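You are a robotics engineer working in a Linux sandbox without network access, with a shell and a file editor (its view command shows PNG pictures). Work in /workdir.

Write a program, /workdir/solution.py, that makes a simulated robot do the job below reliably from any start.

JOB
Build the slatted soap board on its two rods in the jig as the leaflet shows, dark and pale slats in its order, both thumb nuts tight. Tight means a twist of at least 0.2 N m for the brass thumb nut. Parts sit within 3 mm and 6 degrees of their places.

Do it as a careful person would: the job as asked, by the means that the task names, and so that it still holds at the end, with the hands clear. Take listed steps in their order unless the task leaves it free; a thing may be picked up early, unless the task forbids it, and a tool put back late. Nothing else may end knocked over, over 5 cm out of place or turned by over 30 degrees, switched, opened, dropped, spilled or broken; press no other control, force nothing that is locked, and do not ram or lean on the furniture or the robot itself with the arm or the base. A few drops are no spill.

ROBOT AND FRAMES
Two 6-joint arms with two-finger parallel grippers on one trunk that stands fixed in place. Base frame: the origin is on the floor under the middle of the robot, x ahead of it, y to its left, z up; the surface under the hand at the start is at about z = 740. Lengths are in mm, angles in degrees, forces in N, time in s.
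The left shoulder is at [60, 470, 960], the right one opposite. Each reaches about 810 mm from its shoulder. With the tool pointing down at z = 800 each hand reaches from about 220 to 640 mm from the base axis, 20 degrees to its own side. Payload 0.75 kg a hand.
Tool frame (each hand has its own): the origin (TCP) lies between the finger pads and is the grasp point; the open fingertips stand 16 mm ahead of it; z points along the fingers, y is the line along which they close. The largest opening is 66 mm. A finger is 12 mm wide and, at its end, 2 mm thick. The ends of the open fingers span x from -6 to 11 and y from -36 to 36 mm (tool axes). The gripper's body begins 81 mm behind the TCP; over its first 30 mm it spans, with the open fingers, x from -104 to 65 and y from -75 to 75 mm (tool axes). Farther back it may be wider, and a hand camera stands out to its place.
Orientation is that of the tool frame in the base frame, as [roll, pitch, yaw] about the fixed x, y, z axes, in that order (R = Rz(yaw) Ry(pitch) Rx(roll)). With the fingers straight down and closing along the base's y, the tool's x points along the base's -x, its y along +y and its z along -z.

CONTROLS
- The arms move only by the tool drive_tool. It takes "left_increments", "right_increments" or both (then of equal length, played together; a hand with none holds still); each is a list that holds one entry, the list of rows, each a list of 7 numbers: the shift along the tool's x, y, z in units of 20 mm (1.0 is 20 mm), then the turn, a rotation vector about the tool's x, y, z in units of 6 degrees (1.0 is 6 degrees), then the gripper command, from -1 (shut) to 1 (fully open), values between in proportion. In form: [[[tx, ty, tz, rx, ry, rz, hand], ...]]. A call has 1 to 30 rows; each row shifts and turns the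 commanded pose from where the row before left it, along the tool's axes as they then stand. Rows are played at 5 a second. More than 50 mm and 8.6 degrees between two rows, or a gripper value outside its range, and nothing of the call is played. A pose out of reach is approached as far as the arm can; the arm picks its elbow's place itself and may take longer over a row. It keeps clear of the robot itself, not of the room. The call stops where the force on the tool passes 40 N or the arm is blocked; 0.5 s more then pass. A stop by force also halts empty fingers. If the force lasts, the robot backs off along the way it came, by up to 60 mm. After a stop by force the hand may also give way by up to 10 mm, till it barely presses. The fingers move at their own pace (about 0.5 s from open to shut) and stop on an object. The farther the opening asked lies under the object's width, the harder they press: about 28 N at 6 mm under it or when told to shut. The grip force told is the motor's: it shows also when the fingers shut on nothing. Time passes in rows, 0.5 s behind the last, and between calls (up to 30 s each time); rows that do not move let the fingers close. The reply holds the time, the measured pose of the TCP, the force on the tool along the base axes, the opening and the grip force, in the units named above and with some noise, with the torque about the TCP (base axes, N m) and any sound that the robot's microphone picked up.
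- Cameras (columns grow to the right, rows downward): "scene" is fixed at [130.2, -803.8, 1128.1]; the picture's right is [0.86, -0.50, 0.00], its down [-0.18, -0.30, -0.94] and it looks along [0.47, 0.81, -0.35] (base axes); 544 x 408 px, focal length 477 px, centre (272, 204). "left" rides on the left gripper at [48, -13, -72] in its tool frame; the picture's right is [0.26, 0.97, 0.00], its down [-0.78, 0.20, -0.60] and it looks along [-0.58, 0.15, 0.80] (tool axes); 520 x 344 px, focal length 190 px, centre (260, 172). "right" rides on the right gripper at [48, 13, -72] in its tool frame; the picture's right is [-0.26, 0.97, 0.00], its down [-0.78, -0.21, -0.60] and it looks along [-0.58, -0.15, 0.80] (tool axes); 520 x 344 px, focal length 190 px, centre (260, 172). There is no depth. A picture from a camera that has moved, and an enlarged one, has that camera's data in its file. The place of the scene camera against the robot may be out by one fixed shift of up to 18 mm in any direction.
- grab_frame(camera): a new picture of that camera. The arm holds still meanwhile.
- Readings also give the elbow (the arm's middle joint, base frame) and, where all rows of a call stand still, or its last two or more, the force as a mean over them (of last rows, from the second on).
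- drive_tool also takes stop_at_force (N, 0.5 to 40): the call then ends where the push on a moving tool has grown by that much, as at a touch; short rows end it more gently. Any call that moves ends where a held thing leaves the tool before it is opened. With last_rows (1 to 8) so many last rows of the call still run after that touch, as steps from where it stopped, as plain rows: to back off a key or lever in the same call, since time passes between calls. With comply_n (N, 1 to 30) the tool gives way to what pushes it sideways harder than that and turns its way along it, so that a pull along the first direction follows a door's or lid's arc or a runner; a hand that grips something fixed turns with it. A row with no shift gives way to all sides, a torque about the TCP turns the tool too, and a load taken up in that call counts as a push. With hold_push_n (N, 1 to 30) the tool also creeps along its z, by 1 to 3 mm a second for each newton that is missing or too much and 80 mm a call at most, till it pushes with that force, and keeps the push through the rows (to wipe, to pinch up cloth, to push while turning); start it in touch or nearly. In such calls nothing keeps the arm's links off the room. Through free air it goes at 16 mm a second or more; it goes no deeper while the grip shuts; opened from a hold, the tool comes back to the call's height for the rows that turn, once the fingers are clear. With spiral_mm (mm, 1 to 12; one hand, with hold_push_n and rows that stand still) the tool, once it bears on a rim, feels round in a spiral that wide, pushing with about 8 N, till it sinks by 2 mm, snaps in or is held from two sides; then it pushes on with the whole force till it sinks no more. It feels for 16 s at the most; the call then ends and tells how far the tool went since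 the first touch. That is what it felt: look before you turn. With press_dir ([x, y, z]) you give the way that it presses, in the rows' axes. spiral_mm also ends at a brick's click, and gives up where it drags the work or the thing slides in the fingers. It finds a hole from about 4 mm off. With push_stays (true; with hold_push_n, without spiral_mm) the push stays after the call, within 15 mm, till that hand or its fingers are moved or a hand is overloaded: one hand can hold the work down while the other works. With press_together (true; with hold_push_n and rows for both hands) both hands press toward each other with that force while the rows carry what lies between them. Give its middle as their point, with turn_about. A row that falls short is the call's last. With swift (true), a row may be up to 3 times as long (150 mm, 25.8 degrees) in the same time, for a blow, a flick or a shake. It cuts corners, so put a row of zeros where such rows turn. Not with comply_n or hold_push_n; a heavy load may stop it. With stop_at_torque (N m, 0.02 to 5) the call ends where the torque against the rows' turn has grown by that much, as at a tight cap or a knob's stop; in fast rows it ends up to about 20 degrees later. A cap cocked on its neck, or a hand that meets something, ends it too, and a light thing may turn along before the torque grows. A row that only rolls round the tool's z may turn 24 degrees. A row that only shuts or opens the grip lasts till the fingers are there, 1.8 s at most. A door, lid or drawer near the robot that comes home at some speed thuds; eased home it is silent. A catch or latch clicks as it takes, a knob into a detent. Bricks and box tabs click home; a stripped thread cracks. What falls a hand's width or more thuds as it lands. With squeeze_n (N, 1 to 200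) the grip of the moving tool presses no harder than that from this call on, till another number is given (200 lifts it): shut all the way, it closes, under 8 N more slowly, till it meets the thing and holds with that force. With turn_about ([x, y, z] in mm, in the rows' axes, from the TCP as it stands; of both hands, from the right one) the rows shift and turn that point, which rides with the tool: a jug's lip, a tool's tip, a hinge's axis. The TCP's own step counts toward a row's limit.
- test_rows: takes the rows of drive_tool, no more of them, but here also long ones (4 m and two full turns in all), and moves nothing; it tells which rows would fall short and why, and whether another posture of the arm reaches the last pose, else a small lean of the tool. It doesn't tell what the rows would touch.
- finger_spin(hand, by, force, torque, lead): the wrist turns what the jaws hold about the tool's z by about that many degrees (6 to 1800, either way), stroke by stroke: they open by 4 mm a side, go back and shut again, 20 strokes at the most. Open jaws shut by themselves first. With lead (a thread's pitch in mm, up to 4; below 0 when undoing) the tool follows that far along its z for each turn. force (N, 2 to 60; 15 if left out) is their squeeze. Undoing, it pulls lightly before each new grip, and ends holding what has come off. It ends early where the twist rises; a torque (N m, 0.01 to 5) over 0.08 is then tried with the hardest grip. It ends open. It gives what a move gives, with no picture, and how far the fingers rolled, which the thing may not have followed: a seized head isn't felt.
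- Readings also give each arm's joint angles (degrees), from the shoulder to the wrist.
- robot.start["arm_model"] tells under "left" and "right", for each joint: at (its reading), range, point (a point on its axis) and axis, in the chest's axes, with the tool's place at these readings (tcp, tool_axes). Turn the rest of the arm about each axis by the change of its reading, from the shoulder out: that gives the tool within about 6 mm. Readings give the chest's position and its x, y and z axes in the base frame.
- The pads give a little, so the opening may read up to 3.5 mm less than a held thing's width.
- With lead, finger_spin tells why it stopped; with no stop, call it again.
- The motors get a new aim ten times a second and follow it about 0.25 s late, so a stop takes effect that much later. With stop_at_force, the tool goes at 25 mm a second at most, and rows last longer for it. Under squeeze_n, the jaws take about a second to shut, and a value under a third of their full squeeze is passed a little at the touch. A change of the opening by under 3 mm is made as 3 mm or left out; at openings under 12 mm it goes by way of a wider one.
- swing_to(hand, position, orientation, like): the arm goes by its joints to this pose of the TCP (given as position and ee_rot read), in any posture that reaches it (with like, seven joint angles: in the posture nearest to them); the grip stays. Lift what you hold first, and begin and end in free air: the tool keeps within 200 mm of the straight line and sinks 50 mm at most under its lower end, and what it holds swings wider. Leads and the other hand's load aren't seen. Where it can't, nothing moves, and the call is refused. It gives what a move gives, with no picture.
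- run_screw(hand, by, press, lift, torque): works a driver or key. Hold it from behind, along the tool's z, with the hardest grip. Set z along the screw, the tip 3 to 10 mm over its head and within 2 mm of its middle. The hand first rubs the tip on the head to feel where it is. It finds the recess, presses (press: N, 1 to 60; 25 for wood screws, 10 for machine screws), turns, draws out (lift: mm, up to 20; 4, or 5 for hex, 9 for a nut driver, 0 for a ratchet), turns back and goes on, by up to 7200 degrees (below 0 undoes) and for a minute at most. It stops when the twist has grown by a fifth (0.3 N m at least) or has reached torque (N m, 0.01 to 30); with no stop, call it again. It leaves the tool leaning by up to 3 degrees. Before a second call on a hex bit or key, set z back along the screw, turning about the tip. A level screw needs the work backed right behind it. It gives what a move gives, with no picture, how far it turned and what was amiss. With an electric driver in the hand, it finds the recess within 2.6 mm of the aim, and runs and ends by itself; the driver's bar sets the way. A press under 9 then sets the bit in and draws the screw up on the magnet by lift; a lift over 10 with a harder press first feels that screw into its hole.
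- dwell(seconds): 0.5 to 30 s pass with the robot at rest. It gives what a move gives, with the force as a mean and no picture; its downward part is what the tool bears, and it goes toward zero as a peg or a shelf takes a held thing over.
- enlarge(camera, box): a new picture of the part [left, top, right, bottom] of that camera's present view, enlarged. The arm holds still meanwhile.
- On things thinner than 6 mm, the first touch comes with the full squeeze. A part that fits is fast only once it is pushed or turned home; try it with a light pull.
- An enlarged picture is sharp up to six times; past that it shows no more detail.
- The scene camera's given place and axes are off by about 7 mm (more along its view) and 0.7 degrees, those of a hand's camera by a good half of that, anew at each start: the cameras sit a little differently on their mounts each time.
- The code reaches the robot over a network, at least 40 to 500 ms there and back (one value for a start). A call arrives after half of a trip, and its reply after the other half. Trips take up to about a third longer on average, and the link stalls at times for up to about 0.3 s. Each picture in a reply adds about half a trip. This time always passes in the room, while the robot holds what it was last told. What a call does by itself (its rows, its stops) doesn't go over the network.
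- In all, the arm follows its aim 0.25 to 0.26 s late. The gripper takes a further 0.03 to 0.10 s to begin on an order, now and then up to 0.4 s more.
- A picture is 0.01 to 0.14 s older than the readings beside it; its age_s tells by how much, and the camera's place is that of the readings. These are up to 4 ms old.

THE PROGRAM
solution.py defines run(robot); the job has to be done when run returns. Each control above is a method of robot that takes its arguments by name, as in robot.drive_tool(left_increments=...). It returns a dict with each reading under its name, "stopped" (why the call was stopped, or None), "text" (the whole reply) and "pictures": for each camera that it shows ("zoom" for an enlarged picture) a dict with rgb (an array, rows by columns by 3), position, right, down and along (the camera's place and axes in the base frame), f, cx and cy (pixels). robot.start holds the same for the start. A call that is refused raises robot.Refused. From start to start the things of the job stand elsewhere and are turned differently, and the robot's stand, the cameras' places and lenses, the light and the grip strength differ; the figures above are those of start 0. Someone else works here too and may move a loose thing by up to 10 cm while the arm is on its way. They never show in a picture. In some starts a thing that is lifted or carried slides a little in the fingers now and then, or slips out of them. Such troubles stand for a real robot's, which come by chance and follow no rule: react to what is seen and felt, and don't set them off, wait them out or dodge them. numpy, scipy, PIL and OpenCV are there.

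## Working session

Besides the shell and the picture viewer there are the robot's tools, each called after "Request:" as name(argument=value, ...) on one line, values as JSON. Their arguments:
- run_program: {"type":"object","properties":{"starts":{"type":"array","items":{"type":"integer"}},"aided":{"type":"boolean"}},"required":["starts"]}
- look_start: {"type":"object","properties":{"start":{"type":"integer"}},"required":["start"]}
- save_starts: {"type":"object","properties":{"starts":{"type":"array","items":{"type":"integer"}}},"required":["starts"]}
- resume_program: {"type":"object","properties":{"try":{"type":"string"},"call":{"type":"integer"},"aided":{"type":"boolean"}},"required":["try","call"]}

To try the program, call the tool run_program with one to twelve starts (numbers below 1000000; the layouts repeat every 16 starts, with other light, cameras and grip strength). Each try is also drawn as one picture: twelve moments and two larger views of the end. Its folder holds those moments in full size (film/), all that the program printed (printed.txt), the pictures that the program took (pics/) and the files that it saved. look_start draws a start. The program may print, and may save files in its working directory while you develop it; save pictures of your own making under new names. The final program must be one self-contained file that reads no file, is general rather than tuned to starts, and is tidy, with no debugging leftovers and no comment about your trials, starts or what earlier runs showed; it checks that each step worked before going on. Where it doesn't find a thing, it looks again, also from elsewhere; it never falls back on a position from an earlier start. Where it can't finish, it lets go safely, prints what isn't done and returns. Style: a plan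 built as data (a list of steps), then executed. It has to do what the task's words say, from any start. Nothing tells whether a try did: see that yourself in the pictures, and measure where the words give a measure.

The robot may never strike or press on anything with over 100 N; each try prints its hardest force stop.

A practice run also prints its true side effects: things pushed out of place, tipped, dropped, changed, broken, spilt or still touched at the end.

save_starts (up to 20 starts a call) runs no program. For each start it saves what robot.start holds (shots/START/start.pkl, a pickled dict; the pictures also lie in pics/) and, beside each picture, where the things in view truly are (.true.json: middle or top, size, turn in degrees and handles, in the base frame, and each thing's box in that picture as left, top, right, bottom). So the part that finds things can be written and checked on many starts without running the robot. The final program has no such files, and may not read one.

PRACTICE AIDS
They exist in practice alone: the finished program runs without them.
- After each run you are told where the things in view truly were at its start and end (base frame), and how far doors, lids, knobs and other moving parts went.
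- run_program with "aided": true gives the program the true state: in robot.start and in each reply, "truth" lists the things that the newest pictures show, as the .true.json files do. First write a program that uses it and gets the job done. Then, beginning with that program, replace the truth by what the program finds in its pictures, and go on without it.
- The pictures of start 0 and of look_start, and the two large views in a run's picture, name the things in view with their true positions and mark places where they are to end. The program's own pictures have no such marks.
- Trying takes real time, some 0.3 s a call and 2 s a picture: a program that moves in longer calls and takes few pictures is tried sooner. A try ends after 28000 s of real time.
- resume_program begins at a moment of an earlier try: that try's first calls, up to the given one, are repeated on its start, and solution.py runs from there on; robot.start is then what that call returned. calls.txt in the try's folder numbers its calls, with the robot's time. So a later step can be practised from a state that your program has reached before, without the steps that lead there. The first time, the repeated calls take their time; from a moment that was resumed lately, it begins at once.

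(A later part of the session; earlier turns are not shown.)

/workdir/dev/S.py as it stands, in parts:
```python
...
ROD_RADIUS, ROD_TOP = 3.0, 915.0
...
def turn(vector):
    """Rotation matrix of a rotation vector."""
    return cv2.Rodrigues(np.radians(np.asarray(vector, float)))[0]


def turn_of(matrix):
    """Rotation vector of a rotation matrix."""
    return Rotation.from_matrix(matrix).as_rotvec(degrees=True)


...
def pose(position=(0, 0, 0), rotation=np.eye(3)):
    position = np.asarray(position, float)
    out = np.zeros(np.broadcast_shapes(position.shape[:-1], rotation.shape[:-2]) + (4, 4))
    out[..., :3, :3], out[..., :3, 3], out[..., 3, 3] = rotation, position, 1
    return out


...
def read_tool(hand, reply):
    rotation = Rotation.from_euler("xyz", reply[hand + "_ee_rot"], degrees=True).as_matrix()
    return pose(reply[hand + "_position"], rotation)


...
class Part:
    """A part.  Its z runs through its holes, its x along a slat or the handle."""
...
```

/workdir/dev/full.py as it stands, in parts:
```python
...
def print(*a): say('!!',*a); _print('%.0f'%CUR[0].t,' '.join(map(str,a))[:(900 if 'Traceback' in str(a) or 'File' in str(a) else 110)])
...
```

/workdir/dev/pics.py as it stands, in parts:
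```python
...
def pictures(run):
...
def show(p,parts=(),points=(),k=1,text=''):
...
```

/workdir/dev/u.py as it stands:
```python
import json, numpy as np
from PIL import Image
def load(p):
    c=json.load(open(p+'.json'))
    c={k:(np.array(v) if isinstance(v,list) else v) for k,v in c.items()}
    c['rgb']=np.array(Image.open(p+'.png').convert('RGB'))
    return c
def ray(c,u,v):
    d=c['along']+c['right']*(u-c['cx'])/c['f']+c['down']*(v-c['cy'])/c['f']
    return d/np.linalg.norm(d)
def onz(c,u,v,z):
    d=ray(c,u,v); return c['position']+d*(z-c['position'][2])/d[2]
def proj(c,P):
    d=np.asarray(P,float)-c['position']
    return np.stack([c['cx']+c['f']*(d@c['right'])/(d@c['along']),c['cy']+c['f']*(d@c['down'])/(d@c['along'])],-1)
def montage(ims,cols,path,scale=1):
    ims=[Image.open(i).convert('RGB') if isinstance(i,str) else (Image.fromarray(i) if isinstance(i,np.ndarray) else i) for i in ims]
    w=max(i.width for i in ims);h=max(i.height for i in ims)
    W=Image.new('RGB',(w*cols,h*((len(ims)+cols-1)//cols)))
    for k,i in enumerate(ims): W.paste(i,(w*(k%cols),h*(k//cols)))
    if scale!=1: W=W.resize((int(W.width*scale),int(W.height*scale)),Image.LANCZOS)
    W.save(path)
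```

```bash
cd /workdir/runs; ls -la --time-style=full-iso 020_start*/log.txt 020_start*/film.png; sed -n '636,650p' 020_start5/calls.txt | cut -c1-250; cd ../dev; python3 - <<'E'
import pickle,numpy as np
np.set_printoptions(precision=3,suppress=True,linewidth=170)
L=pickle.load(open('../runs/020_start5/log.pkl','rb'))[0]
for n in (640,641,642,714,715,716):
    name,k,r=L[n-1]; print(n,name,{a:(np.array(b[0]) if 'incr' in a else b) for a,b in k.items()}); print(r['text'][:900]); print()
E
```

```text
-rw-r--r-- 1 agent agent 1573389 1970-01-01 00:00:00.000000000 +0000 020_start0/film.png
-rw-r--r-- 1 agent agent   42189 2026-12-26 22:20:53.649542104 +0000 020_start0/log.txt
-rw-r--r-- 1 agent agent 1601232 1970-01-01 00:00:00.000000000 +0000 020_start3/film.png
-rw-r--r-- 1 agent agent   15388 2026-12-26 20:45:59.566686122 +0000 020_start3/log.txt
-rw-r--r-- 1 agent agent 1572156 1970-01-01 00:00:00.000000000 +0000 020_start5/film.png
-rw-r--r-- 1 agent agent   45833 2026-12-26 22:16:30.328890233 +0000 020_start5/log.txt
-rw-r--r-- 1 agent agent 1548427 1970-01-01 00:00:00.000000000 +0000 020_start8/film.png
-rw-r--r-- 1 agent agent   52267 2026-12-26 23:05:07.664812123 +0000 020_start8/log.txt
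636 1050.0 s grab_frame
637 1050.1 s enlarge
638 1051.9 s drive_tool
639 1054.0 s drive_tool
640 1056.1 s drive_tool
641 1059.3 s drive_tool
642 1062.2 s drive_tool
643 1065.4 s drive_tool
644 1068.8 s drive_tool
645 1071.9 s drive_tool
646 1074.5 s drive_tool
647 1077.7 s drive_tool
648 1079.9 s drive_tool
649 1083.1 s drive_tool
650 1085.2 s drive_tool
640 drive_tool {'stop_at_torque': 0.3, 'left_increments': array([[ 0.262, -0.052, -0.105, -0.342,  0.129,  0.356, -1.   ],
       [ 0.021, -0.025, -0.01 , -0.751,  0.126,  0.84 , -1.   ],
       [ 0.018, -0.045, -0.015, -0.813,  0.134,  0.921, -1.   ],
       [ 0.007, -0.057, -0.017, -0.81 ,  0.124,  0.923, -1.   ],
       [-0.001, -0.061, -0.02 , -0.81 ,  0.119,  0.925, -1.   ],
       [-0.008, -0.061, -0.02 , -0.812,  0.112,  0.925, -1.   ],
       [-0.015, -0.059, -0.021, -0.814,  0.107,  0.925, -1.   ],
       [-0.012, -0.026, -0.012, -0.408,  0.051,  0.463, -1.   ]])}
time_s: 1056.1
left_position: [482.5, 8.5, 929.9]
left_ee_rot: [-173.8, -41.2, -115.8]
left_contact_force: [-18.1, 13.9, -1.7]
left_wrist_torque: [-0.19, -0.25, 0.2]
left_opening: 24.5
left_gripper_force: 33.0
left_joint angles: [36.0, 50.6, 0.0, 44.2, 40.8, 73.4, 94.6]
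left_elbow: [278.1, 312.1, 1104.1]
right_position: [405.3, -507.0, 995.6]
right_ee_rot: [179.9, -37.9, 12.8]
right_contact_force: [-0.3, -0.1, -0.9]
right_wrist_torque: [0.03, -0.05, 0.01]
right_opening: 35.5
right_gripper_force: 0.0
right_joint angles: [-15.8, -19.7, 0.0, 131.1, 28.6, 37.7, 133.4]
right_elbow: [17.1, -457.9, 1263.0]
left joints allow a turn about the tool's z of: [270.0, -80.0]
chest position: [0.0, 0.1, 960.1]
chest axes: [[1.0, 0.0, 0.0], [0.0, 1.0, 0.0], [0.0, 0.0, 1.0]]

641 drive_tool {'left_increments': array([[ 0.278, -0.004, -0.276,  0.133, -0.005,  0.071,  0.182],
       [-0.   ,  0.   , -0.   ,  0.   ,  0.   ,  0.   ,  0.182],
       [ 0.257,  0.065, -0.115,  0.356,  0.005, -0.306,  0.182],
       [ 0.026,  0.075,  0.036,  0.816, -0.085, -0.954,  0.182],
       [-0.008,  0.069,  0.034,  0.819, -0.119, -0.941,  0.182],
       [-0.012,  0.067,  0.03 ,  0.817, -0.123, -0.94 ,  0.182],
       [-0.017,  0.061,  0.025,  0.815, -0.128, -0.937,  0.182],
       [-0.024,  0.05 ,  0.021,  0.815, -0.136, -0.933,  0.182],
       [-0.024,  0.031,  0.013,  0.749, -0.126, -0.848,  0.182],
       [-0.007,  0.01 ,  0.003,  0.333, -0.052, -0.373,  0.182],
       [ 0.   ,  0.   ,  0.   ,  0.   , -0.   ,  0.   ,  0.182],
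       [ 0.   ,  0.   ,  0.   ,  0.   , -0.   ,  0.   , -1.   ]])}
time_s: 1059.3
left_position: [473.2, 6.1, 924.6]
left_ee_rot: [-174.1, -40.2, -65.0]
left_contact_force: [12.0, -11.7, -0.2]
left_mean force: [12.13, -11.76, -0.73]
left_wrist_torque: [-0.15, 0.13, 0.04]
left_opening: 24.8
left_gripper_force: 33.2
left_joint angles: [46.3, 32.5, 0.0, 77.9, 12.7, 30.0, 154.7]
left_elbow: [206.0, 317.1, 1181.1]
right_position: [405.3, -506.9, 995.6]
right_ee_rot: [179.9, -37.9, 12.8]
right_contact_force: [-1.2, -0.6, 0.7]
right_mean force: [-0.92, -0.62, -0.32]
right_wrist_torque: [0.05, -0.08, -0.05]
right_opening: 35.5
right_gripper_force: 0.1
right_joint angles: [-15.8, -19.7, 0.0, 131.1, 28.6, 37.7, 133.4]
right_elbow: [17.1, -457.9, 1263.0]
left joints allow a turn about the tool's z of: [330.0, -20.0]
chest position: [0.0, 0.1, 960.1]
chest axes: [[1.0, 0.0, 0.0], [0.0, 1.0, 0.0], [0.0, 0.0, 1.0]]

642 drive_tool {'stop_at_torque': 0.3, 'left_increments': array([[-0.351, -0.137,  0.47 , -0.329, -0.128,  0.278, -1.   ],
       [ 0.021, -0.025, -0.009, -0.751,  0.125,  0.839, -1.   ],
       [ 0.019, -0.045, -0.016, -0.819,  0.137,  0.928, -1.   ],
       [ 0.007, -0.057, -0.017, -0.816,  0.124,  0.93 , -1.   ],
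       [-0.001, -0.061, -0.02 , -0.817,  0.12 ,  0.933, -1.   ],
       [-0.008, -0.062, -0.02 , -0.818,  0.112,  0.932, -1.   ],
       [-0.015, -0.059, -0.021, -0.82 ,  0.108,  0.932, -1.   ],
       [-0.012, -0.026, -0.012, -0.411,  0.051,  0.466, -1.   ]])}
time_s: 1062.2
left_position: [481.5, 7.7, 927.2]
left_ee_rot: [-174.3, -41.1, -115.3]
left_contact_force: [-18.8, 12.9, -0.7]
left_wrist_torque: [0.04, -0.23, 0.2]
left_opening: 24.8
left_gripper_force: 32.9
left_joint angles: [36.1, 50.8, 0.0, 44.3, 40.7, 73.3, 94.9]
left_elbow: [278.1, 310.9, 1103.0]
right_position: [405.4, -506.9, 995.7]
right_ee_rot: [179.9, -37.9, 12.8]
right_contact_force: [-1.2, 0.0, 0.5]
right_wrist_torque: [0.03, -0.06, -0.08]
right_opening: 35.5
right_gripper_force: 0.0
right_joint angles: [-15.7, -19.7, 0.0, 131.1, 28.6, 37.7, 133.4]
right_elbow: [17.1, -457.9, 1263.0]
left joints allow a turn about the tool's z of: [270.0, -80.0]
chest position: [0.0, 0.1, 960.1]
chest axes: [[1.0, 0.0, 0.0], [0.0, 1.0, 0.0], [0.0, 0.0, 1.0]]

714 drive_tool {'stop_at_torque': 0.3, 'left_increments': array([[-0.091, -0.146, -0.017, -0.263, -0.019,  0.257, -1.   ],
       [-0.242, -0.019,  0.478, -0.783,  0.013,  0.808, -1.   ],
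       [ 0.019, -0.045, -0.015, -0.827,  0.137,  0.936, -1.   ],
       [ 0.008, -0.058, -0.017, -0.824,  0.127,  0.939, -1.   ],
       [-0.001, -0.062, -0.021, -0.824,  0.121,  0.941, -1.   ],
       [-0.008, -0.063, -0.02 , -0.826,  0.113,  0.94 , -1.   ],
       [-0.015, -0.06 , -0.022, -0.827,  0.109,  0.941, -1.   ],
       [-0.012, -0.026, -0.012, -0.415,  0.052,  0.47 , -1.   ]])}
time_s: 1275.9
left_position: [481.6, -5.1, 920.8]
left_ee_rot: [-175.7, -42.2, -109.3]
left_contact_force: [18.0, -12.1, 3.3]
left_wrist_torque: [0.18, 0.09, -0.21]
left_opening: 23.0
left_gripper_force: 33.0
left_joint angles: [37.3, 50.7, 0.0, 46.0, 41.3, 68.8, 99.0]
left_elbow: [274.8, 307.1, 1104.0]
right_position: [405.5, -506.4, 995.6]
right_ee_rot: [179.9, -37.9, 12.9]
right_contact_force: [0.8, 0.5, 0.5]
right_wrist_torque: [0.0, 0.0, 0.02]
right_opening: 35.5
right_gripper_force: 0.2
right_joint angles: [-15.6, -19.6, 0.0, 131.0, 28.6, 37.7, 133.4]
right_elbow: [17.1, -457.9, 1263.0]
left joints allow a turn about the tool's z of: [270.0, -70.0]
chest position: [-0.1, 0.2, 960.1]
chest axes: [[1.0, 0.0, 0.0001], [0.0, 1.0, -0.0001], [-0.0001, 0.0001, 1.0]]
stopped in row 8 (left hand): the torque grew by the amount asked; the commanded pose is now the measured one

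715 swing_to {'hand': 'left', 'position': [483.1550301138656, -6.868173454056404, 939.0572215774995], 'orientation': [-173.403616196344, -42.91617329681994, -110.74027502896618], 'like': [37.27812644869952, 49.26197736707289, 0.0, 45.786815362176725, 41.41523858918438, 68.56082788413114, 99.13210495046633]}
time_s: 1276.7
left_position: [481.1, -5.2, 920.9]
left_ee_rot: [-175.7, -42.1, -109.3]
left_contact_force: [-9.5, 5.7, 0.6]
left_wrist_torque: [-0.22, -0.29, 0.3]
left_opening: 23.0
left_gripper_force: 32.9
left_joint angles: [37.3, 50.6, 0.0, 46.2, 41.1, 68.6, 99.1]
left_elbow: [274.1, 306.0, 1104.1]
right_position: [405.5, -506.4, 995.6]
right_ee_rot: [179.9, -37.9, 12.9]
right_contact_force: [-0.6, -0.5, 0.4]
right_wrist_torque: [-0.02, -0.01, 0.02]
right_opening: 35.5
right_gripper_force: 0.0
right_joint angles: [-15.6, -19.6, 0.0, 131.0, 28.6, 37.7, 133.4]
right_elbow: [17.1, -457.9, 1263.0]
chest position: [0.0, 0.1, 960.1]
chest axes: [[1.0, 0.0, 0.0], [0.0, 1.0, 0.0], [0.0, 0.0, 1.0]]

716 drive_tool {'left_increments': array([[-0.289, -0.026,  0.209, -0.061, -0.047, -0.081,  0.182],
       [-0.   , -0.   ,  0.   ,  0.   ,  0.   ,  0.   ,  0.182],
       [ 0.123,  0.194, -1.018,  0.284, -0.033,  0.237,  0.182],
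       [ 0.099,  0.152,  0.117,  0.754, -0.103, -0.818,  0.182],
       [-0.008,  0.066,  0.032,  0.784, -0.115, -0.903,  0.182],
       [-0.012,  0.064,  0.027,  0.783, -0.118, -0.901,  0.182],
       [-0.018,  0.058,  0.025,  0.782, -0.125, -0.899,  0.182],
       [-0.023,  0.048,  0.019,  0.782, -0.13 , -0.894,  0.182],
       [-0.023,  0.029,  0.012,  0.704, -0.119, -0.797,  0.182],
       [-0.007,  0.01 ,  0.003,  0.314, -0.049, -0.352,  0.182],
       [ 0.   , -0.   , -0.   ,  0.   , -0.   , -0.   ,  0.182],
       [ 0.   , -0.   , -0.   ,  0.   , -0.   , -0.   , -1.   ]])}
time_s: 1280.0
left_position: [472.8, 6.3, 920.2]
left_ee_rot: [-172.8, -40.3, -66.9]
left_contact_force: [11.5, -11.1, -0.2]
left_mean force: [12.51, -12.44, -1.12]
left_wrist_torque: [0.09, 0.0, -0.01]
left_opening: 25.0
left_gripper_force: 32.9
left_joint angles: [46.3, 32.7, 0.0, 78.6, 12.9, 28.8, 152.9]
left_elbow: [207.2, 315.9, 1179.9]
right_position: [405.5, -506.4, 995.6]
right_ee_rot: [179.9, -37.9, 12.9]
right_contact_force: [0.4, -0.1, 0.6]
right_mean force: [0.18, 0.12, -0.1]
right_wrist_torque: [-0.05, -0.01, 0.04]
right_opening: 35.5
right_gripper_force: 0.1
right_joint angles: [-15.6, -19.6, 0.0, 131.0, 28.6, 37.7, 133.4]
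right_elbow: [17.1, -457.9, 1263.0]
left joints allow a turn about the tool's z of: [330.0, -20.0]
chest position: [0.1, 0.1, 960.1]
chest axes: [[1.0, 0.0, -0.0001], [0.0, 1.0, 0.0], [0.0001, 0.0, 1.0]]
```

```bash
cd /workdir/dev; cat > drift.py <<'E'
import pickle,sys,numpy as np
from S import *
np.set_printoptions(precision=2,suppress=True,linewidth=170)
def run(run,hand,a,b):
    L=pickle.load(open(f'../runs/{run}/log.pkl','rb'))[0]
    for hs,ht in ((0,0),(.5,0),(.5,.5),(0,.5),(1,0),(1,1)):
        T=read_tool(hand,L[a-1][2]); out=[]
        for n in range(a+1,b+1):
            name,k,r=L[n-1]
            if name!='drive_tool': continue
            h=hs if 'stop_at_torque' in k else ht
            for row in k[hand+'_increments'][0]:
                row=np.array(row); T=T@pose(turn(row[3:6]*6*h)@row[:3]*20,turn(row[3:6]*6))
            if (n-a)%2==0: M=read_tool(hand,r); out.append(np.r_[(M-T)[:3,3],turn_of(M[:3,:3]@T[:3,:3].T)])
        out=np.array(out); print(hs,ht,out[-3:].mean(0)-out[:3].mean(0))
run('020_start5','left',641,705); run('020_start8','right',530,584); run('020_start0','right',539,571)
E
python3 drift.py
```

```text
0 0 [ 1.45 -5.24 -0.99 -0.03  0.15  0.  ]
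0.5 0 [ 1.37  7.6  -0.63 -0.03  0.15  0.  ]
0.5 0.5 [ 1.   22.13 -0.15 -0.03  0.15  0.  ]
0 0.5 [ 1.08  9.3  -0.51 -0.03  0.15  0.  ]
1 0 [ 2.04 20.41 -0.32 -0.03  0.15  0.  ]
1 1 [ 0.31 49.26  0.69 -0.03  0.15  0.  ]
0 0 [-4.17 -2.61  3.51 -0.21 -0.16  0.01]
0.5 0 [ -3.34 -15.85   2.87  -0.21  -0.16   0.01]
0.5 0.5 [ -4.7  -29.5    2.31  -0.21  -0.16   0.01]
0 0.5 [ -5.53 -16.26   2.95  -0.21  -0.16   0.01]
1 0 [ -3.38 -29.1    2.25  -0.21  -0.16   0.01]
1 1 [ -5.26 -56.53   1.08  -0.21  -0.16   0.01]
0 0 [ 1.45  2.79 -1.7  -0.1   0.04  0.08]
0.5 0 [-1.03 -4.21 -1.62 -0.1   0.04  0.08]
0.5 0.5 [ -3.46 -10.02  -1.28  -0.1    0.04   0.08]
0 0.5 [-0.97 -3.02 -1.36 -0.1   0.04  0.08]
1 0 [ -3.98 -10.98  -1.51  -0.1    0.04   0.08]
1 1 [ -8.43 -22.78  -0.84  -0.1    0.04   0.08]
```

```bash
cd /workdir/dev; cat > drift.py <<'E'
import pickle,sys,numpy as np
from S import *
np.set_printoptions(precision=2,suppress=True,linewidth=170)
def run(run,hand,a,b):
    L=pickle.load(open(f'../runs/{run}/log.pkl','rb'))[0]
    for nm,f in (('none',lambda r:r),('2',lambda r:r.round(2)),('3',lambda r:r.round(3)),('f16',lambda r:r.astype(np.float16).astype(float)),('dead',lambda r:r*(abs(r)>0.005)),('mm',lambda r:np.r_[(r[:3]*20).round(1)/20,r[3:]])):
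        T=read_tool(hand,L[a-1][2]); out=[]
        for n in range(a+1,b+1):
            name,k,r=L[n-1]
            if name!='drive_tool': continue
            for row in k[hand+'_increments'][0]:
                row=f(np.array(row)); T=T@pose(row[:3]*20,turn(row[3:6]*6))
            if (n-a)%2==0: M=read_tool(hand,r); out.append(np.r_[(M-T)[:3,3],turn_of(M[:3,:3]@T[:3,:3].T)])
        out=np.array(out); print(nm,out[-3:].mean(0)-out[:3].mean(0))
        if nm=='none': print((out[::3,:3]-out[0,:3]).T)
run('020_start5','left',641,705); run('020_start8','right',530,584); run('020_start0','right',539,571)
E
python3 drift.py
```

```text
none [ 1.45 -5.24 -0.99 -0.03  0.15  0.  ]
[[ 0.    0.71  0.61  0.82  0.73  0.54  0.54  1.45  2.25  1.95  2.75]
 [ 0.   -0.5  -1.8  -1.1  -2.3  -2.   -2.91 -3.01 -3.81 -4.71 -4.81]
 [ 0.    0.42 -0.36 -0.84 -0.42 -0.11 -1.19 -0.27 -1.22 -1.12 -0.22]]
2 [ -2.09  -4.48 -11.81  -1.05   0.95   0.31]
3 [ 1.46 -5.31 -1.53 -0.02  0.12 -0.02]
f16 [ 1.45 -5.24 -1.02 -0.03  0.14  0.01]
dead [ 2.07 -5.63 -2.83  0.    0.24  0.08]
mm [ 0.37  0.76  0.7  -0.03  0.15  0.  ]
none [-4.17 -2.61  3.51 -0.21 -0.16  0.01]
[[ 0.   -1.11 -0.63 -0.44 -1.25 -1.86 -2.97 -2.97 -4.47]
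 [ 0.   -0.5  -1.01 -1.61 -1.91 -1.71 -1.82 -2.82 -2.42]
 [ 0.    0.55  0.69  0.84  0.69  1.93  2.3   3.    3.4 ]]
2 [-6.36  4.38 12.26  0.03  0.06 -0.41]
3 [-4.21 -3.2   3.5  -0.04 -0.19  0.05]
f16 [-4.16 -2.61  3.52 -0.21 -0.18  0.02]
dead [-4.09 -3.27  2.82  0.3  -0.27  0.03]
mm [-0.1   0.31  0.88 -0.21 -0.16  0.01]
none [ 1.45  2.79 -1.7  -0.1   0.04  0.08]
[[ 0.    0.    0.31  1.21  1.22  1.22]
 [ 0.    0.6   1.2   1.39  2.79  3.29]
 [ 0.    0.84 -0.02 -1.58 -1.55 -2.01]]
2 [ 1.79  3.17 -1.18  0.62  1.    0.19]
3 [ 1.32  2.84 -1.91 -0.15  0.05  0.1 ]
f16 [ 1.45  2.8  -1.69 -0.1   0.05  0.08]
dead [ 1.8   3.27 -2.45 -0.1   0.04  0.08]
mm [-0.03  0.01  0.31 -0.1   0.04  0.08]
```

```bash
cd /workdir/dev; sed -i "s/for nm,f in .*/for nm,f in [(str(u),lambda r,u=u:np.r_[(r[:3]*20).round(1)\/20,(r[3:]*6\/u).round()*u\/6]) for u in (1e-6,.01,.1,.006,np.degrees(1e-3),np.degrees(1e-4))]:/" drift.py; python3 drift.py
```

```text
1e-06 [ 0.37  0.76  0.7  -0.03  0.15  0.  ]
0.01 [ 0.37  0.77  0.69  0.02  0.12 -0.03]
0.1 [ 0.68  0.97  1.01 -1.45  1.23  1.21]
0.006 [ 0.36  0.75  0.69 -0.02  0.12 -0.02]
0.057295779513082325 [0.45 0.9  0.73 0.43 1.53 0.67]
0.005729577951308232 [ 0.37  0.75  0.7  -0.02  0.17  0.06]
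1e-06 [-0.1   0.31  0.88 -0.21 -0.16  0.01]
0.01 [-0.11  0.34  0.87  0.1  -0.16  0.04]
0.1 [-0.2   0.69  0.82 -0.37 -0.79 -0.59]
0.006 [-0.1   0.33  0.87 -0.04 -0.19  0.05]
0.057295779513082325 [-0.3   0.47  0.77  0.86  0.35  0.33]
0.005729577951308232 [-0.1   0.32  0.89 -0.3  -0.17  0.02]
1e-06 [-0.03  0.01  0.31 -0.1   0.04  0.08]
0.01 [-0.03  0.04  0.3   0.02  0.07  0.05]
0.1 [-0.44  0.13  0.19  0.18  2.17  0.31]
0.006 [-0.03 -0.    0.31 -0.15  0.05  0.1 ]
0.057295779513082325 [ 0.15  0.2   0.34  0.55 -0.07  0.3 ]
0.005729577951308232 [-0.03 -0.01  0.31 -0.19  0.04  0.06]
```

```bash
cd /workdir/dev; cat v.py; cat pics.py; cat ../src/40_parts.py; sed -n '450,494p' ../runs/020_start8/calls.txt | awk '{printf "%s:%s ",$1,$4}'
```

```text
"""v.py run n1 n2 ... : montage of the pictures taken by these calls"""
from pics import *
import sys
P={p.n:p for p in pictures('../runs/'+sys.argv[1])}
ns=[int(a) for a in sys.argv[2:]]
u.montage([show(P[n]) for n in ns if n in P],3 if len(ns)>4 else 2,'m.png')
from S import *
import u,pickle,glob,os
np.set_printoptions(precision=2,suppress=True,linewidth=170)
def pictures(run):
    BAND,PICS=pickle.load(open(f'{run}/band.pkl','rb')); out=[]
    fs=[f[:-4] for f in sorted(glob.glob(f'{run}/pics/*.png')) if 'scene' not in f and not os.path.basename(f).startswith('000_')]
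    PICS=[d for d in PICS if d['n']>0]
    for d,f in zip(PICS[::-1],fs[::-1]):
        n=d['n']; f=[f]
        p=Picture(u.load(f[0]),d['hand'],d['gains']); p.camera=d['camera']; p.tool=d['tool']; p.d=d; p.n=n
        for side in (-1,1):
            for k in range(3): p.hidden|=p.outline(carry(p.tool,finger_corners(d['opening'],side,[k,k+1])),2+5*k)
        out.append(p)
    return out[::-1]
def show(p,parts=(),points=(),k=1,text=''):
    im=cv2.resize(np.clip(p.rgb,0,255).astype(np.uint8),None,fx=k,fy=k,interpolation=cv2.INTER_CUBIC)
    for part in parts:
        e=p.visible(edges_in(part.frame,part.own_edges(carry(inverse(part.frame),p.camera[:3,3]),p.f)))
        e=e[p.local(e[:,:3])[:,2]>15]
        if not len(e): continue
        off=edge_offsets(p,e,np.full(len(e),2*np.sqrt(max(p.f/200,1))))
        for x,o in zip(p.project(e[:,:3]),off): cv2.circle(im,tuple(int(v) for v in (x*k-.5)*16),16,(0,255,0) if abs(o)<1.2*np.sqrt(max(p.f/200,1)) else (255,0,0),-1,cv2.LINE_AA,4)
    for x in points:
        if x is not None: cv2.circle(im,tuple(int(v) for v in (p.project(x)*k-.5)*16),32,(255,0,255),-1,cv2.LINE_AA,4)
    cv2.putText(im,f'{p.n} {text}',(4,16),0,.5,(255,255,0),1)
    return im


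# ---------------------------------------------------------------------------------------------
# The parts and how they are found


def cylinder_edges(radius, low, high, eye, inner, outer, count=36, step=2.0):
    """Outline of a cylinder about the z axis, as seen from the eye."""
    rows, distance = [], np.hypot(eye[0], eye[1])
    for height, cap_shows in ((high, eye[2] > high), (low, eye[2] < low)):
        ring = edge_ring(height * Z, radius, inner, outer, count)
        rows.append(ring[(ring[:, 6:9] @ eye > radius) != cap_shows])
    if distance > 1.5 * radius:
        for side in (-1, 1):
            out = spin(2, side * np.degrees(np.arccos(radius / distance))) @ unit(eye * [1, 1, 0])
            rows.append(edge_line(radius * out + low * Z, radius * out + high * Z, out, inner,
                                  outer, step))
    return np.vstack(rows)


def hole_edges(centre, radius, around, within=ANY, count=16):
    ring = edge_ring(centre, radius, around, within, count)
    ring[:, 6:9] *= -1
    return ring


def spacer_edges(eye, close):
    """Outline of a spacer and, in a close view, the rim of its face and both ends of its bore."""
    radius, half = ROUND["spacer"]
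    if not close:
        return cylinder_edges(radius, -half, half, eye, DULL, ANY)
    face = half * np.sign(eye[2]) * Z
    rim, bore = edge_ring(face, radius, GREY, ANY, 36), hole_edges(-0.86 * face, 3.75, ANY, BRIGHTER)
    rays = (eye - bore[:, :3]) / (eye[2] - bore[:, 2:3])
    through = np.linalg.norm((bore[:, :3] + 1.72 * face[2] * rays)[:, :2], axis=1) < 3.2
    rows = [cylinder_edges(radius, -half, half, eye, GREY, ANY), rim[rim[:, 6:9] @ eye > radius]]
    if abs(unit(eye)[2]) > 0.4:
        rows += [hole_edges(face, 4.55, GREY, DARKER, 24), bore[through]]
    return np.vstack(rows)


def box_corners(half):
    return np.array([[x, y, z] for x in (-1, 1) for y in (-1, 1) for z in (-1, 1)]) * half


@dataclass(eq=False)
class Part:
    """A part.  Its z runs through its holes, its x along a slat or the handle."""
    kind: str                       # "spacer", "nut", "slat" or "handle"
    frame: np.ndarray
    shade: str = ""                 # of a slat: "dark" or "pale"
    awkward: bool = False           # whether it was last found to lie badly for the hands

    @property
    def centre(self):
        return self.frame[:3, 3]

    @property
    def width(self):
        return 2 * HALF_WIDTH[self.kind]

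    def own_holes(self):
        """The lower ends of the holes, in the part's own frame."""
        places = [0.0] if self.kind in ROUND else [-HOLE_AT, HOLE_AT]
        return np.array([[x, 0.0, UNDERSIDE[self.kind]] for x in places])

    def holes(self):
        return carry(self.frame, self.own_holes())

    def own_edges(self, eye, focal=0.0):
        """Edges seen from the eye, in the part's own frame."""
        close = focal > 2 * np.linalg.norm(eye)
        if self.kind == "spacer":
            return spacer_edges(eye, close)
        if self.kind == "nut":
            radius, half = ROUND["nut"]
            if close and abs(unit(eye)[2]) > 0.4:
                return edge_ring(half * np.sign(eye[2]) * Z, NUT_FACE, NOT_TEAL, ANY, 60)
            return cylinder_edges(radius - 0.4, NUT_COLLAR - half, half, eye, WOOD, NOT_WOOD)
        if self.kind == "slat":
            rows = [box_outline(-SLAT, SLAT, eye, WARM, ANY, (2, 3), 3, 4, False),
                    box_outline(-SLAT, SLAT, eye, WARM, ANY, (0, 1), 2, 1.5, False)]
            return np.vstack(rows + [hole_edges([side * HOLE_AT, 0, SLAT[2]], HOLE_RADIUS, WARM, DARKER,
                                                32 if close else 12) for side in (-1, 1)])
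        rows = []
        for side in (-1, 1):
            y, foot = side * HANDLE_HALF_WIDTH, HANDLE_LINE[-1]
            sink = HANDLE_THICK * (side * eye[1] > HANDLE_HALF_WIDTH)
            for a, b in zip(HANDLE_LINE, HANDLE_LINE[1:]):
                rows.append(edge_line([a[0], y, a[1] - sink], [b[0], y, b[1] - sink], side * Y,
                                      NOT_TEAL, ANY, 3.0))
            sink = HANDLE_THICK * (side * eye[0] > foot[0])
            rows.append(edge_line(*([side * foot[0], y, foot[1] - sink] for y in (-7, 7)),
                                  side * X, NOT_TEAL, ANY, 1.2))
            rows.append(hole_edges([side * HOLE_AT, 0, HANDLE_THICK], HOLE_RADIUS, NOT_TEAL))
        return np.vstack(rows)

    def own_boxes(self):
        """Boxes that fill the part, each a frame and half sizes, in the part's own frame."""
        if self.kind == "slat":
            return [(pose(), SLAT)]
        if self.kind in ROUND:
            return [(pose(), np.array(ROUND[self.kind])[[0, 0, 1]])]
        boxes = []
        for a, b in zip(HANDLE_LINE, HANDLE_LINE[1:]):
            (x, z), (run, rise) = (a + b) / 2, b - a
            boxes.append((pose([x, 0, z], spin(1, -np.degrees(np.arctan2(rise, run))))
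                          @ pose(-HANDLE_THICK / 2 * Z),
                          np.array([np.hypot(run, rise) / 2, HANDLE_HALF_WIDTH, HANDLE_THICK / 2])))
        return boxes

    def boxes(self):
        return [(self.frame @ frame, half) for frame, half in self.own_boxes()]

    def outline(self, picture, margin=0):
        if self.kind in ROUND:
            radius, half = ROUND[self.kind]
            rims = [edge_ring(z * Z, radius, ANY, ANY, 16)[:, :3] for z in (-half, half)]
            return picture.outline(carry(self.frame, np.vstack(rims)), margin)
        return boxes_outline(picture, self.boxes(), margin)


def boxes_outline(picture, boxes, margin=0):
    mask = np.zeros_like(picture.hidden)
    for frame, half in boxes:
        mask |= picture.outline(carry(frame, box_corners(half)), margin)
    return mask


def fit_part(part, pictures, cover, tries=3):
    """The part's best pose near its given one, and the share of its edges that then fit.

    cover is the covariance of its shift along, and its turn about, its own axes.
    """
    def observe(step):
        frame = part.frame @ nudged(pose(), step)
        return [Sight(picture, picture.visible(edges_in(frame, part.own_edges(carry(
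            inverse(frame), picture.camera[:3, 3]), picture.f))), frame[:3, 3],
            np.kron(np.eye(2), part.frame[:3, :3]), worth=60) for picture in pictures]

    step, _, counts = best_fit(np.zeros(6), cover, observe, tries=tries)
    fitting, total = counts.sum(0)
    return part.frame @ nudged(pose(), step), fitting / max(total, 20)


def find_tip(picture, near):
    """Where a picture shows the bright flat end of a rod, about a point; None if it does not."""
    span = np.arange(-40, 41) * 0.15
    centres, score = near + np.dstack(np.meshgrid(span, span, [0.0], indexing="ij")), 0.0
    for out in edge_ring(0 * Z, 1.0, ANY, ANY, 16)[:, :3]:
        inner, outer = (picture.sample(picture.project(centres + radius * out)).mean(-1)
                        for radius in (1.5, 2.3))
        score = score + np.tanh((inner - outer) / 30) / 16
    score *= picture.shows(picture.project(centres))
    best = centres[np.unravel_index(score.argmax(), score.shape)]
    weight = np.maximum(score - 0.8 * score.max(), 0) * (np.linalg.norm(centres - best, axis=-1) < 1)
    return np.tensordot(weight / weight.sum(), centres, 2) if score.max() > 0.45 else None


def mat_border(point):
    """How far a point lies outside the mat (below 0 inside), and the way out from there."""
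    middle, corner = (MAT_LOW + MAT_HIGH) / 2, 12.0
    beyond = np.abs(point[:2] - middle) - (MAT_HIGH - MAT_LOW) / 2 + corner
    out = np.maximum(beyond, 0) if beyond.max() > 0 else 1.0 * (beyond == beyond.max())
    return (np.linalg.norm(np.maximum(beyond, 0)) + min(beyond.max(), 0) - corner,
            np.r_[unit(out * np.sign(point[:2] - middle)), 0])


def resting_poses(part, doubt):
    """Ways in which a part can rest about where it is: pairs of a pose and its spread."""
    outside, out = mat_border(part.centre)
    if part.kind in ROUND:
        radius, half = ROUND[part.kind]
        ways = [(MAT_Z, 0, 1.0)] if outside < 5 else []
        if outside > -4:
            ways += [(TABLE_Z, 0, 1.0), (TABLE_Z, 33, 9.0), (TABLE_Z, 90, 6.0)]
        poses = []
        for level, lean, play in ways:
            height = level + radius * np.sin(np.radians(lean)) + half * np.cos(np.radians(lean))
            axes = spin(2, np.degrees(np.arctan2(out[1], out[0]))) @ spin(1, lean)
            poses.append((pose([*part.centre[:2], height], axes), [doubt] * 3 + [play, play, 0.1]))
        return poses
    along = unit(part.frame[:3, 0] * [1, 1, 0])
    axes = np.column_stack([along, np.cross(Z, along), Z])
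    lift = SLAT[2] if part.kind == "slat" else 0.0
    poses = [(pose([*part.centre[:2], MAT_Z + lift], axes), [doubt, doubt, 0.7, 0.5, 0.2, doubt / 2])]
    if part.kind == "slat" and outside > -6:
        poses = (poses if outside < 6 else []) + [
            (pose([*part.centre[:2], TABLE_Z + lift], axes), [doubt, doubt, 0.7, 0.5, 0.2, doubt / 2]),
            (pose([*part.centre[:2], MAT_Z + lift - 3], axes), [doubt, doubt, 2.5, 12, 1.5, doubt / 2])]
    return poses


def settle_part(part, pictures, doubt):
    """Fits a lying part to the pictures in each way that it can rest; returns the share that fits."""
    fits = []
    for k, (frame, spread) in enumerate(resting_poses(part, doubt)):
        cover = np.diag(np.square(spread))
        if part.kind in ROUND:
            cover[:3, :3] = frame[:3, :3].T @ np.diag([doubt, doubt, 0.7]) ** 2 @ frame[:3, :3]
        frame, share = fit_part(Part(part.kind, frame), pictures, cover)
        fits.append((share - 0.02 * k, frame))
    share, part.frame = max(fits, key=lambda fit: fit[0])
    return share


class Floor:
    """Maps of the mat and its surroundings, as the pictures show them on a level plane."""

    CELL, BORDER, LEVEL = 2.0, 130.0, MAT_Z + 10.0

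    def __init__(self, pictures, known):
        axes = [np.arange(low - self.BORDER, high + self.BORDER, self.CELL)
                for low, high in zip(MAT_LOW, MAT_HIGH)]
        self.grid = np.stack(np.meshgrid(*axes, indexing="ij"), -1)
        points = np.dstack([self.grid, np.full(self.grid.shape[:2], self.LEVEL)])
        self.views = []
        for picture in pictures:
            pixels, steep = picture.project(points), unit(picture.camera[:3, 3] - points)[..., 2]
            seen = picture.shows(pixels) & (picture.local(points)[..., 2] > 30) & (steep > 0.5)
            self.views.append((picture, pixels, colour_classes(picture.sample(pixels)),
                               (seen * steep ** 4).astype(np.float32)))
        self.explain(known)

    def explain(self, boxes):
        """Leaves what shows these boxes out of all later maps."""
        for picture, pixels, _, weight in self.views:
            weight *= picture.sample(pixels, boxes_outline(picture, boxes, 1)) == 0

    def share(self, colour, margin):
        """How far each place up to a margin outside the mat shows a class of colours."""
        total = sum(classes[..., colour] * weight for _, _, classes, weight in self.views)
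        inside = np.all((self.grid > MAT_LOW - margin) & (self.grid < MAT_HIGH + margin), -1)
        inside &= self.grid[..., 0] > TABLE_FRONT + 14
        return total * inside / (sum(view[3] for view in self.views) + np.float32(0.01))

    def best_strip(self, share, length, width):
        """Score and pose of the strip that best covers a colour and has none of it beside it."""
        small = cv2.resize(share, None, fx=0.5, fy=0.5, interpolation=cv2.INTER_AREA)
        size, best = int(np.hypot(*small.shape)), (0.0, None)
        cells, middle = np.array([length, width]) / (2 * self.CELL), np.array(small.shape) / 2 - 0.5
        for heading in np.arange(0, 180, 2.5):
            axes = spin(2, heading)
            place = np.column_stack([axes[:2, :2], middle - axes[:2, :2] @ [size / 2, size / 2]])
            turned = cv2.warpAffine(small, place[::-1], (size, size),
                                    flags=cv2.INTER_LINEAR | cv2.WARP_INVERSE_MAP)
            inner, wider = (cv2.blur(turned, tuple(int(n) | 1 for n in cells + more))
                            for more in ((0, -1), (6, 7)))
            _, score, _, peak = cv2.minMaxLoc(1.5 * inner - wider)
            if score > best[0]:
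                index = 2 * (place @ [*peak, 1]) + 0.5
                best = (score, pose([*(self.grid[0, 0] + self.CELL * index), MAT_Z], axes))
        return best

    def discs(self, share, radius):
        """Places where a disc covers a colour and has none of it around it, best first."""
        away = self.CELL * np.hypot(*np.mgrid[-11:12, -11:12])
        inner, ring = away < radius - 1.5, (away > radius + 5) & (away < radius + 10)
        score = cv2.filter2D(share, -1, (inner / inner.sum() - ring / ring.sum()).astype(np.float32))
        peaks = (score > 0.4) & (score >= cv2.dilate(score, np.ones((9, 9))))
        return self.grid[peaks][np.argsort(-score[peaks])]


def best_views(part, pictures, count=2):
    """The pictures that show most of a part, and from nearest."""
    def merit(picture):
        edges = edges_in(part.frame, part.own_edges(300 * Z))
        return ((len(picture.visible(edges)) / len(edges)) ** 2 * picture.f
                / np.linalg.norm(part.centre - picture.camera[:3, 3]) ** 2)

    return sorted(pictures, key=merit, reverse=True)[:count]


def slat_shade(part, pictures):
    """Dark or pale, by the colour of the slat's top."""
    points = carry(part.frame, [[x, 0, SLAT[2]] for x in range(-85, 86, 5)])
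    colours = np.vstack([picture.sample(picture.project(points)[None])[0][
        picture.shows(picture.project(points))] for picture in pictures])
    return "dark" if np.median(chroma(colours)[0]) > 0.22 else "pale"


def candidates(floor, kind):
    """Rough poses at which the maps suggest a part of a kind, the likeliest first."""
    if kind in ROUND:
        radius, half = ROUND[kind]
        for place in floor.discs(floor.share(WOOD if kind == "nut" else DULL, 38), radius):
            yield pose([*place, MAT_Z + half])
        return
    for _ in range(8 if kind == "slat" else 3):
        score, frame = (floor.best_strip(floor.share(NOT_TEAL, -6), 214, 18) if kind == "handle" else
                        floor.best_strip(np.maximum(floor.share(WARM, -6), floor.share(WOOD, 100)), 260, 24))
        if score < 0.4:
            return
        yield frame


def find_parts(pictures, fixed):
    """All loose parts that the pictures show; fixed holds the boxes of the jig and its stack."""
    parts = []
    for kind in ("slat", "handle", "nut", "spacer"):
        floor = Floor(pictures, fixed + [box for part in parts for box in part.boxes()])
        for frame in candidates(floor, kind):
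            part = Part(kind, frame)
            views = best_views(part, pictures)
            if (settle_part(part, views, 2.5 if kind in ROUND else 5.0) > (0.48 if kind in ROUND else 0.55)
                    and all(np.linalg.norm(part.centre - other.centre) > 14 for other in parts)):
                part.shade = slat_shade(part, views) if kind == "slat" else ""
                parts.append(part)
            floor.explain(part.boxes())
    return parts
450:swing_to 451:drive_tool 452:grab_frame 453:enlarge 454:grab_frame 455:enlarge 456:drive_tool 457:drive_tool 458:drive_tool 459:enlarge 460:enlarge 461:drive_tool 462:drive_tool 463:drive_tool 464:drive_tool 465:drive_tool 466:enlarge 467:enlarge 468:drive_tool 469:drive_tool 470:drive_tool 471:drive_tool 472:drive_tool 473:enlarge 474:enlarge 475:drive_tool 476:drive_tool 477:drive_tool 478:enlarge 479:drive_tool 480:drive_tool 481:drive_tool 482:drive_tool 483:enlarge 484:enlarge 485:drive_tool 486:drive_tool 487:drive_tool 488:drive_tool 489:enlarge 490:drive_tool 491:drive_tool 492:drive_tool 493:drive_tool 494:enlarge 
```

```bash
cd /workdir/dev; cat > vf.py <<'E'
"""vf.py run n1 n2 ...: pictures of the fits that ended at these calls, with the fitted part drawn"""
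from pics import *
import sys
run='../runs/'+sys.argv[1]
P={p.n:p for p in pictures(run)}; F=pickle.load(open(run+'/fits.pkl','rb')); ims=[]
for n in map(int,sys.argv[2:]):
    f=[f for f in F if f['n']==n][-1]; part=Part(f['kind'],f['result'][0])
    for k,cam,bl in f['pics']:
        p=P[k]; p.camera=cam; p.blockers=bl
        if p.f>300: ims.append(show(p,[part],[np.array([0,y,ROD_TOP]) for y in (-95,95)],text='%.2f'%f['result'][1]))
u.montage(ims,3 if len(ims)>4 else 2,'m.png')
E
python3 vf.py 020_start8 455 460 467 474 478 484
```

```text
(no output)
```

View /workdir/dev/m.png

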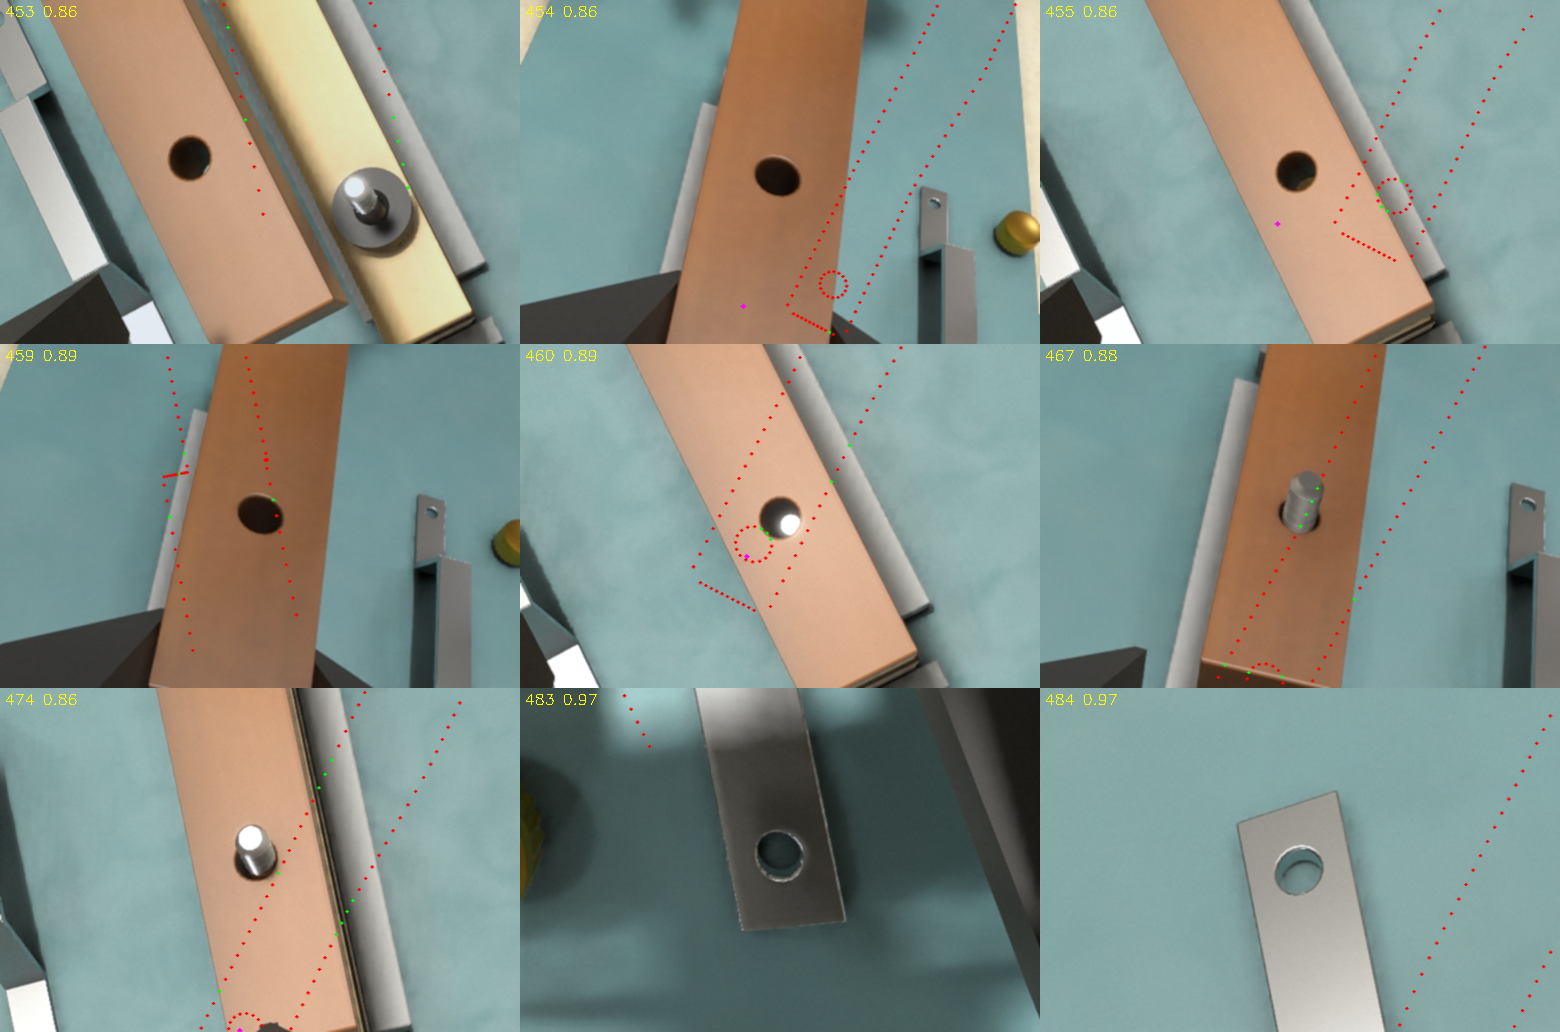

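```bash
cd /workdir/runs; for r in 020_start*; do ls $r/pics/*.png | wc -l; grep -c "grab_frame\|enlarge" $r/calls.txt; done; ls 020_start8/pics/*.png | sed -n '1,8p;200,206p'; ls 020_start8/pics/*.png | tail -5; cat 020_start8/pics/$(ls 020_start8/pics | grep json | tail -1)
```

```text
222
219
209
206
238
235
222
219
020_start8/pics/000_left.png
020_start8/pics/000_right.png
020_start8/pics/000_scene.png
020_start8/pics/009_left.png
020_start8/pics/012_left.png
020_start8/pics/014_left.png
020_start8/pics/016_right.png
020_start8/pics/019_right.png
020_start8/pics/553_zoom.png
020_start8/pics/557_right.png
020_start8/pics/558_zoom.png
020_start8/pics/565_right.png
020_start8/pics/566_zoom.png
020_start8/pics/571_zoom.png
020_start8/pics/575_right.png
020_start8/pics/674_zoom.png
020_start8/pics/784_right.png
020_start8/pics/785_zoom.png
020_start8/pics/898_right.png
020_start8/pics/899_zoom.png
{"position": [577.2, -211.8, 1041.9], "right": [-0.0295, -0.9857, -0.1656], "down": [-0.9981, 0.0201, 0.058], "along": [-0.0538, 0.167, -0.9845], "f": 599.4, "cx": 236.4, "cy": 230.3, "age_s": 0.022}
```

```bash
cd /workdir/dev; sed -i "s|sorted(glob.glob(f'{run}/pics/\*.png'))|sorted(glob.glob(f'{run}/pics/*.png'),key=lambda f:int(os.path.basename(f).split('_')[0]))|" pics.py; python3 vf.py 020_start8 455 460 467 474 478
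```

```text
(no output)
```

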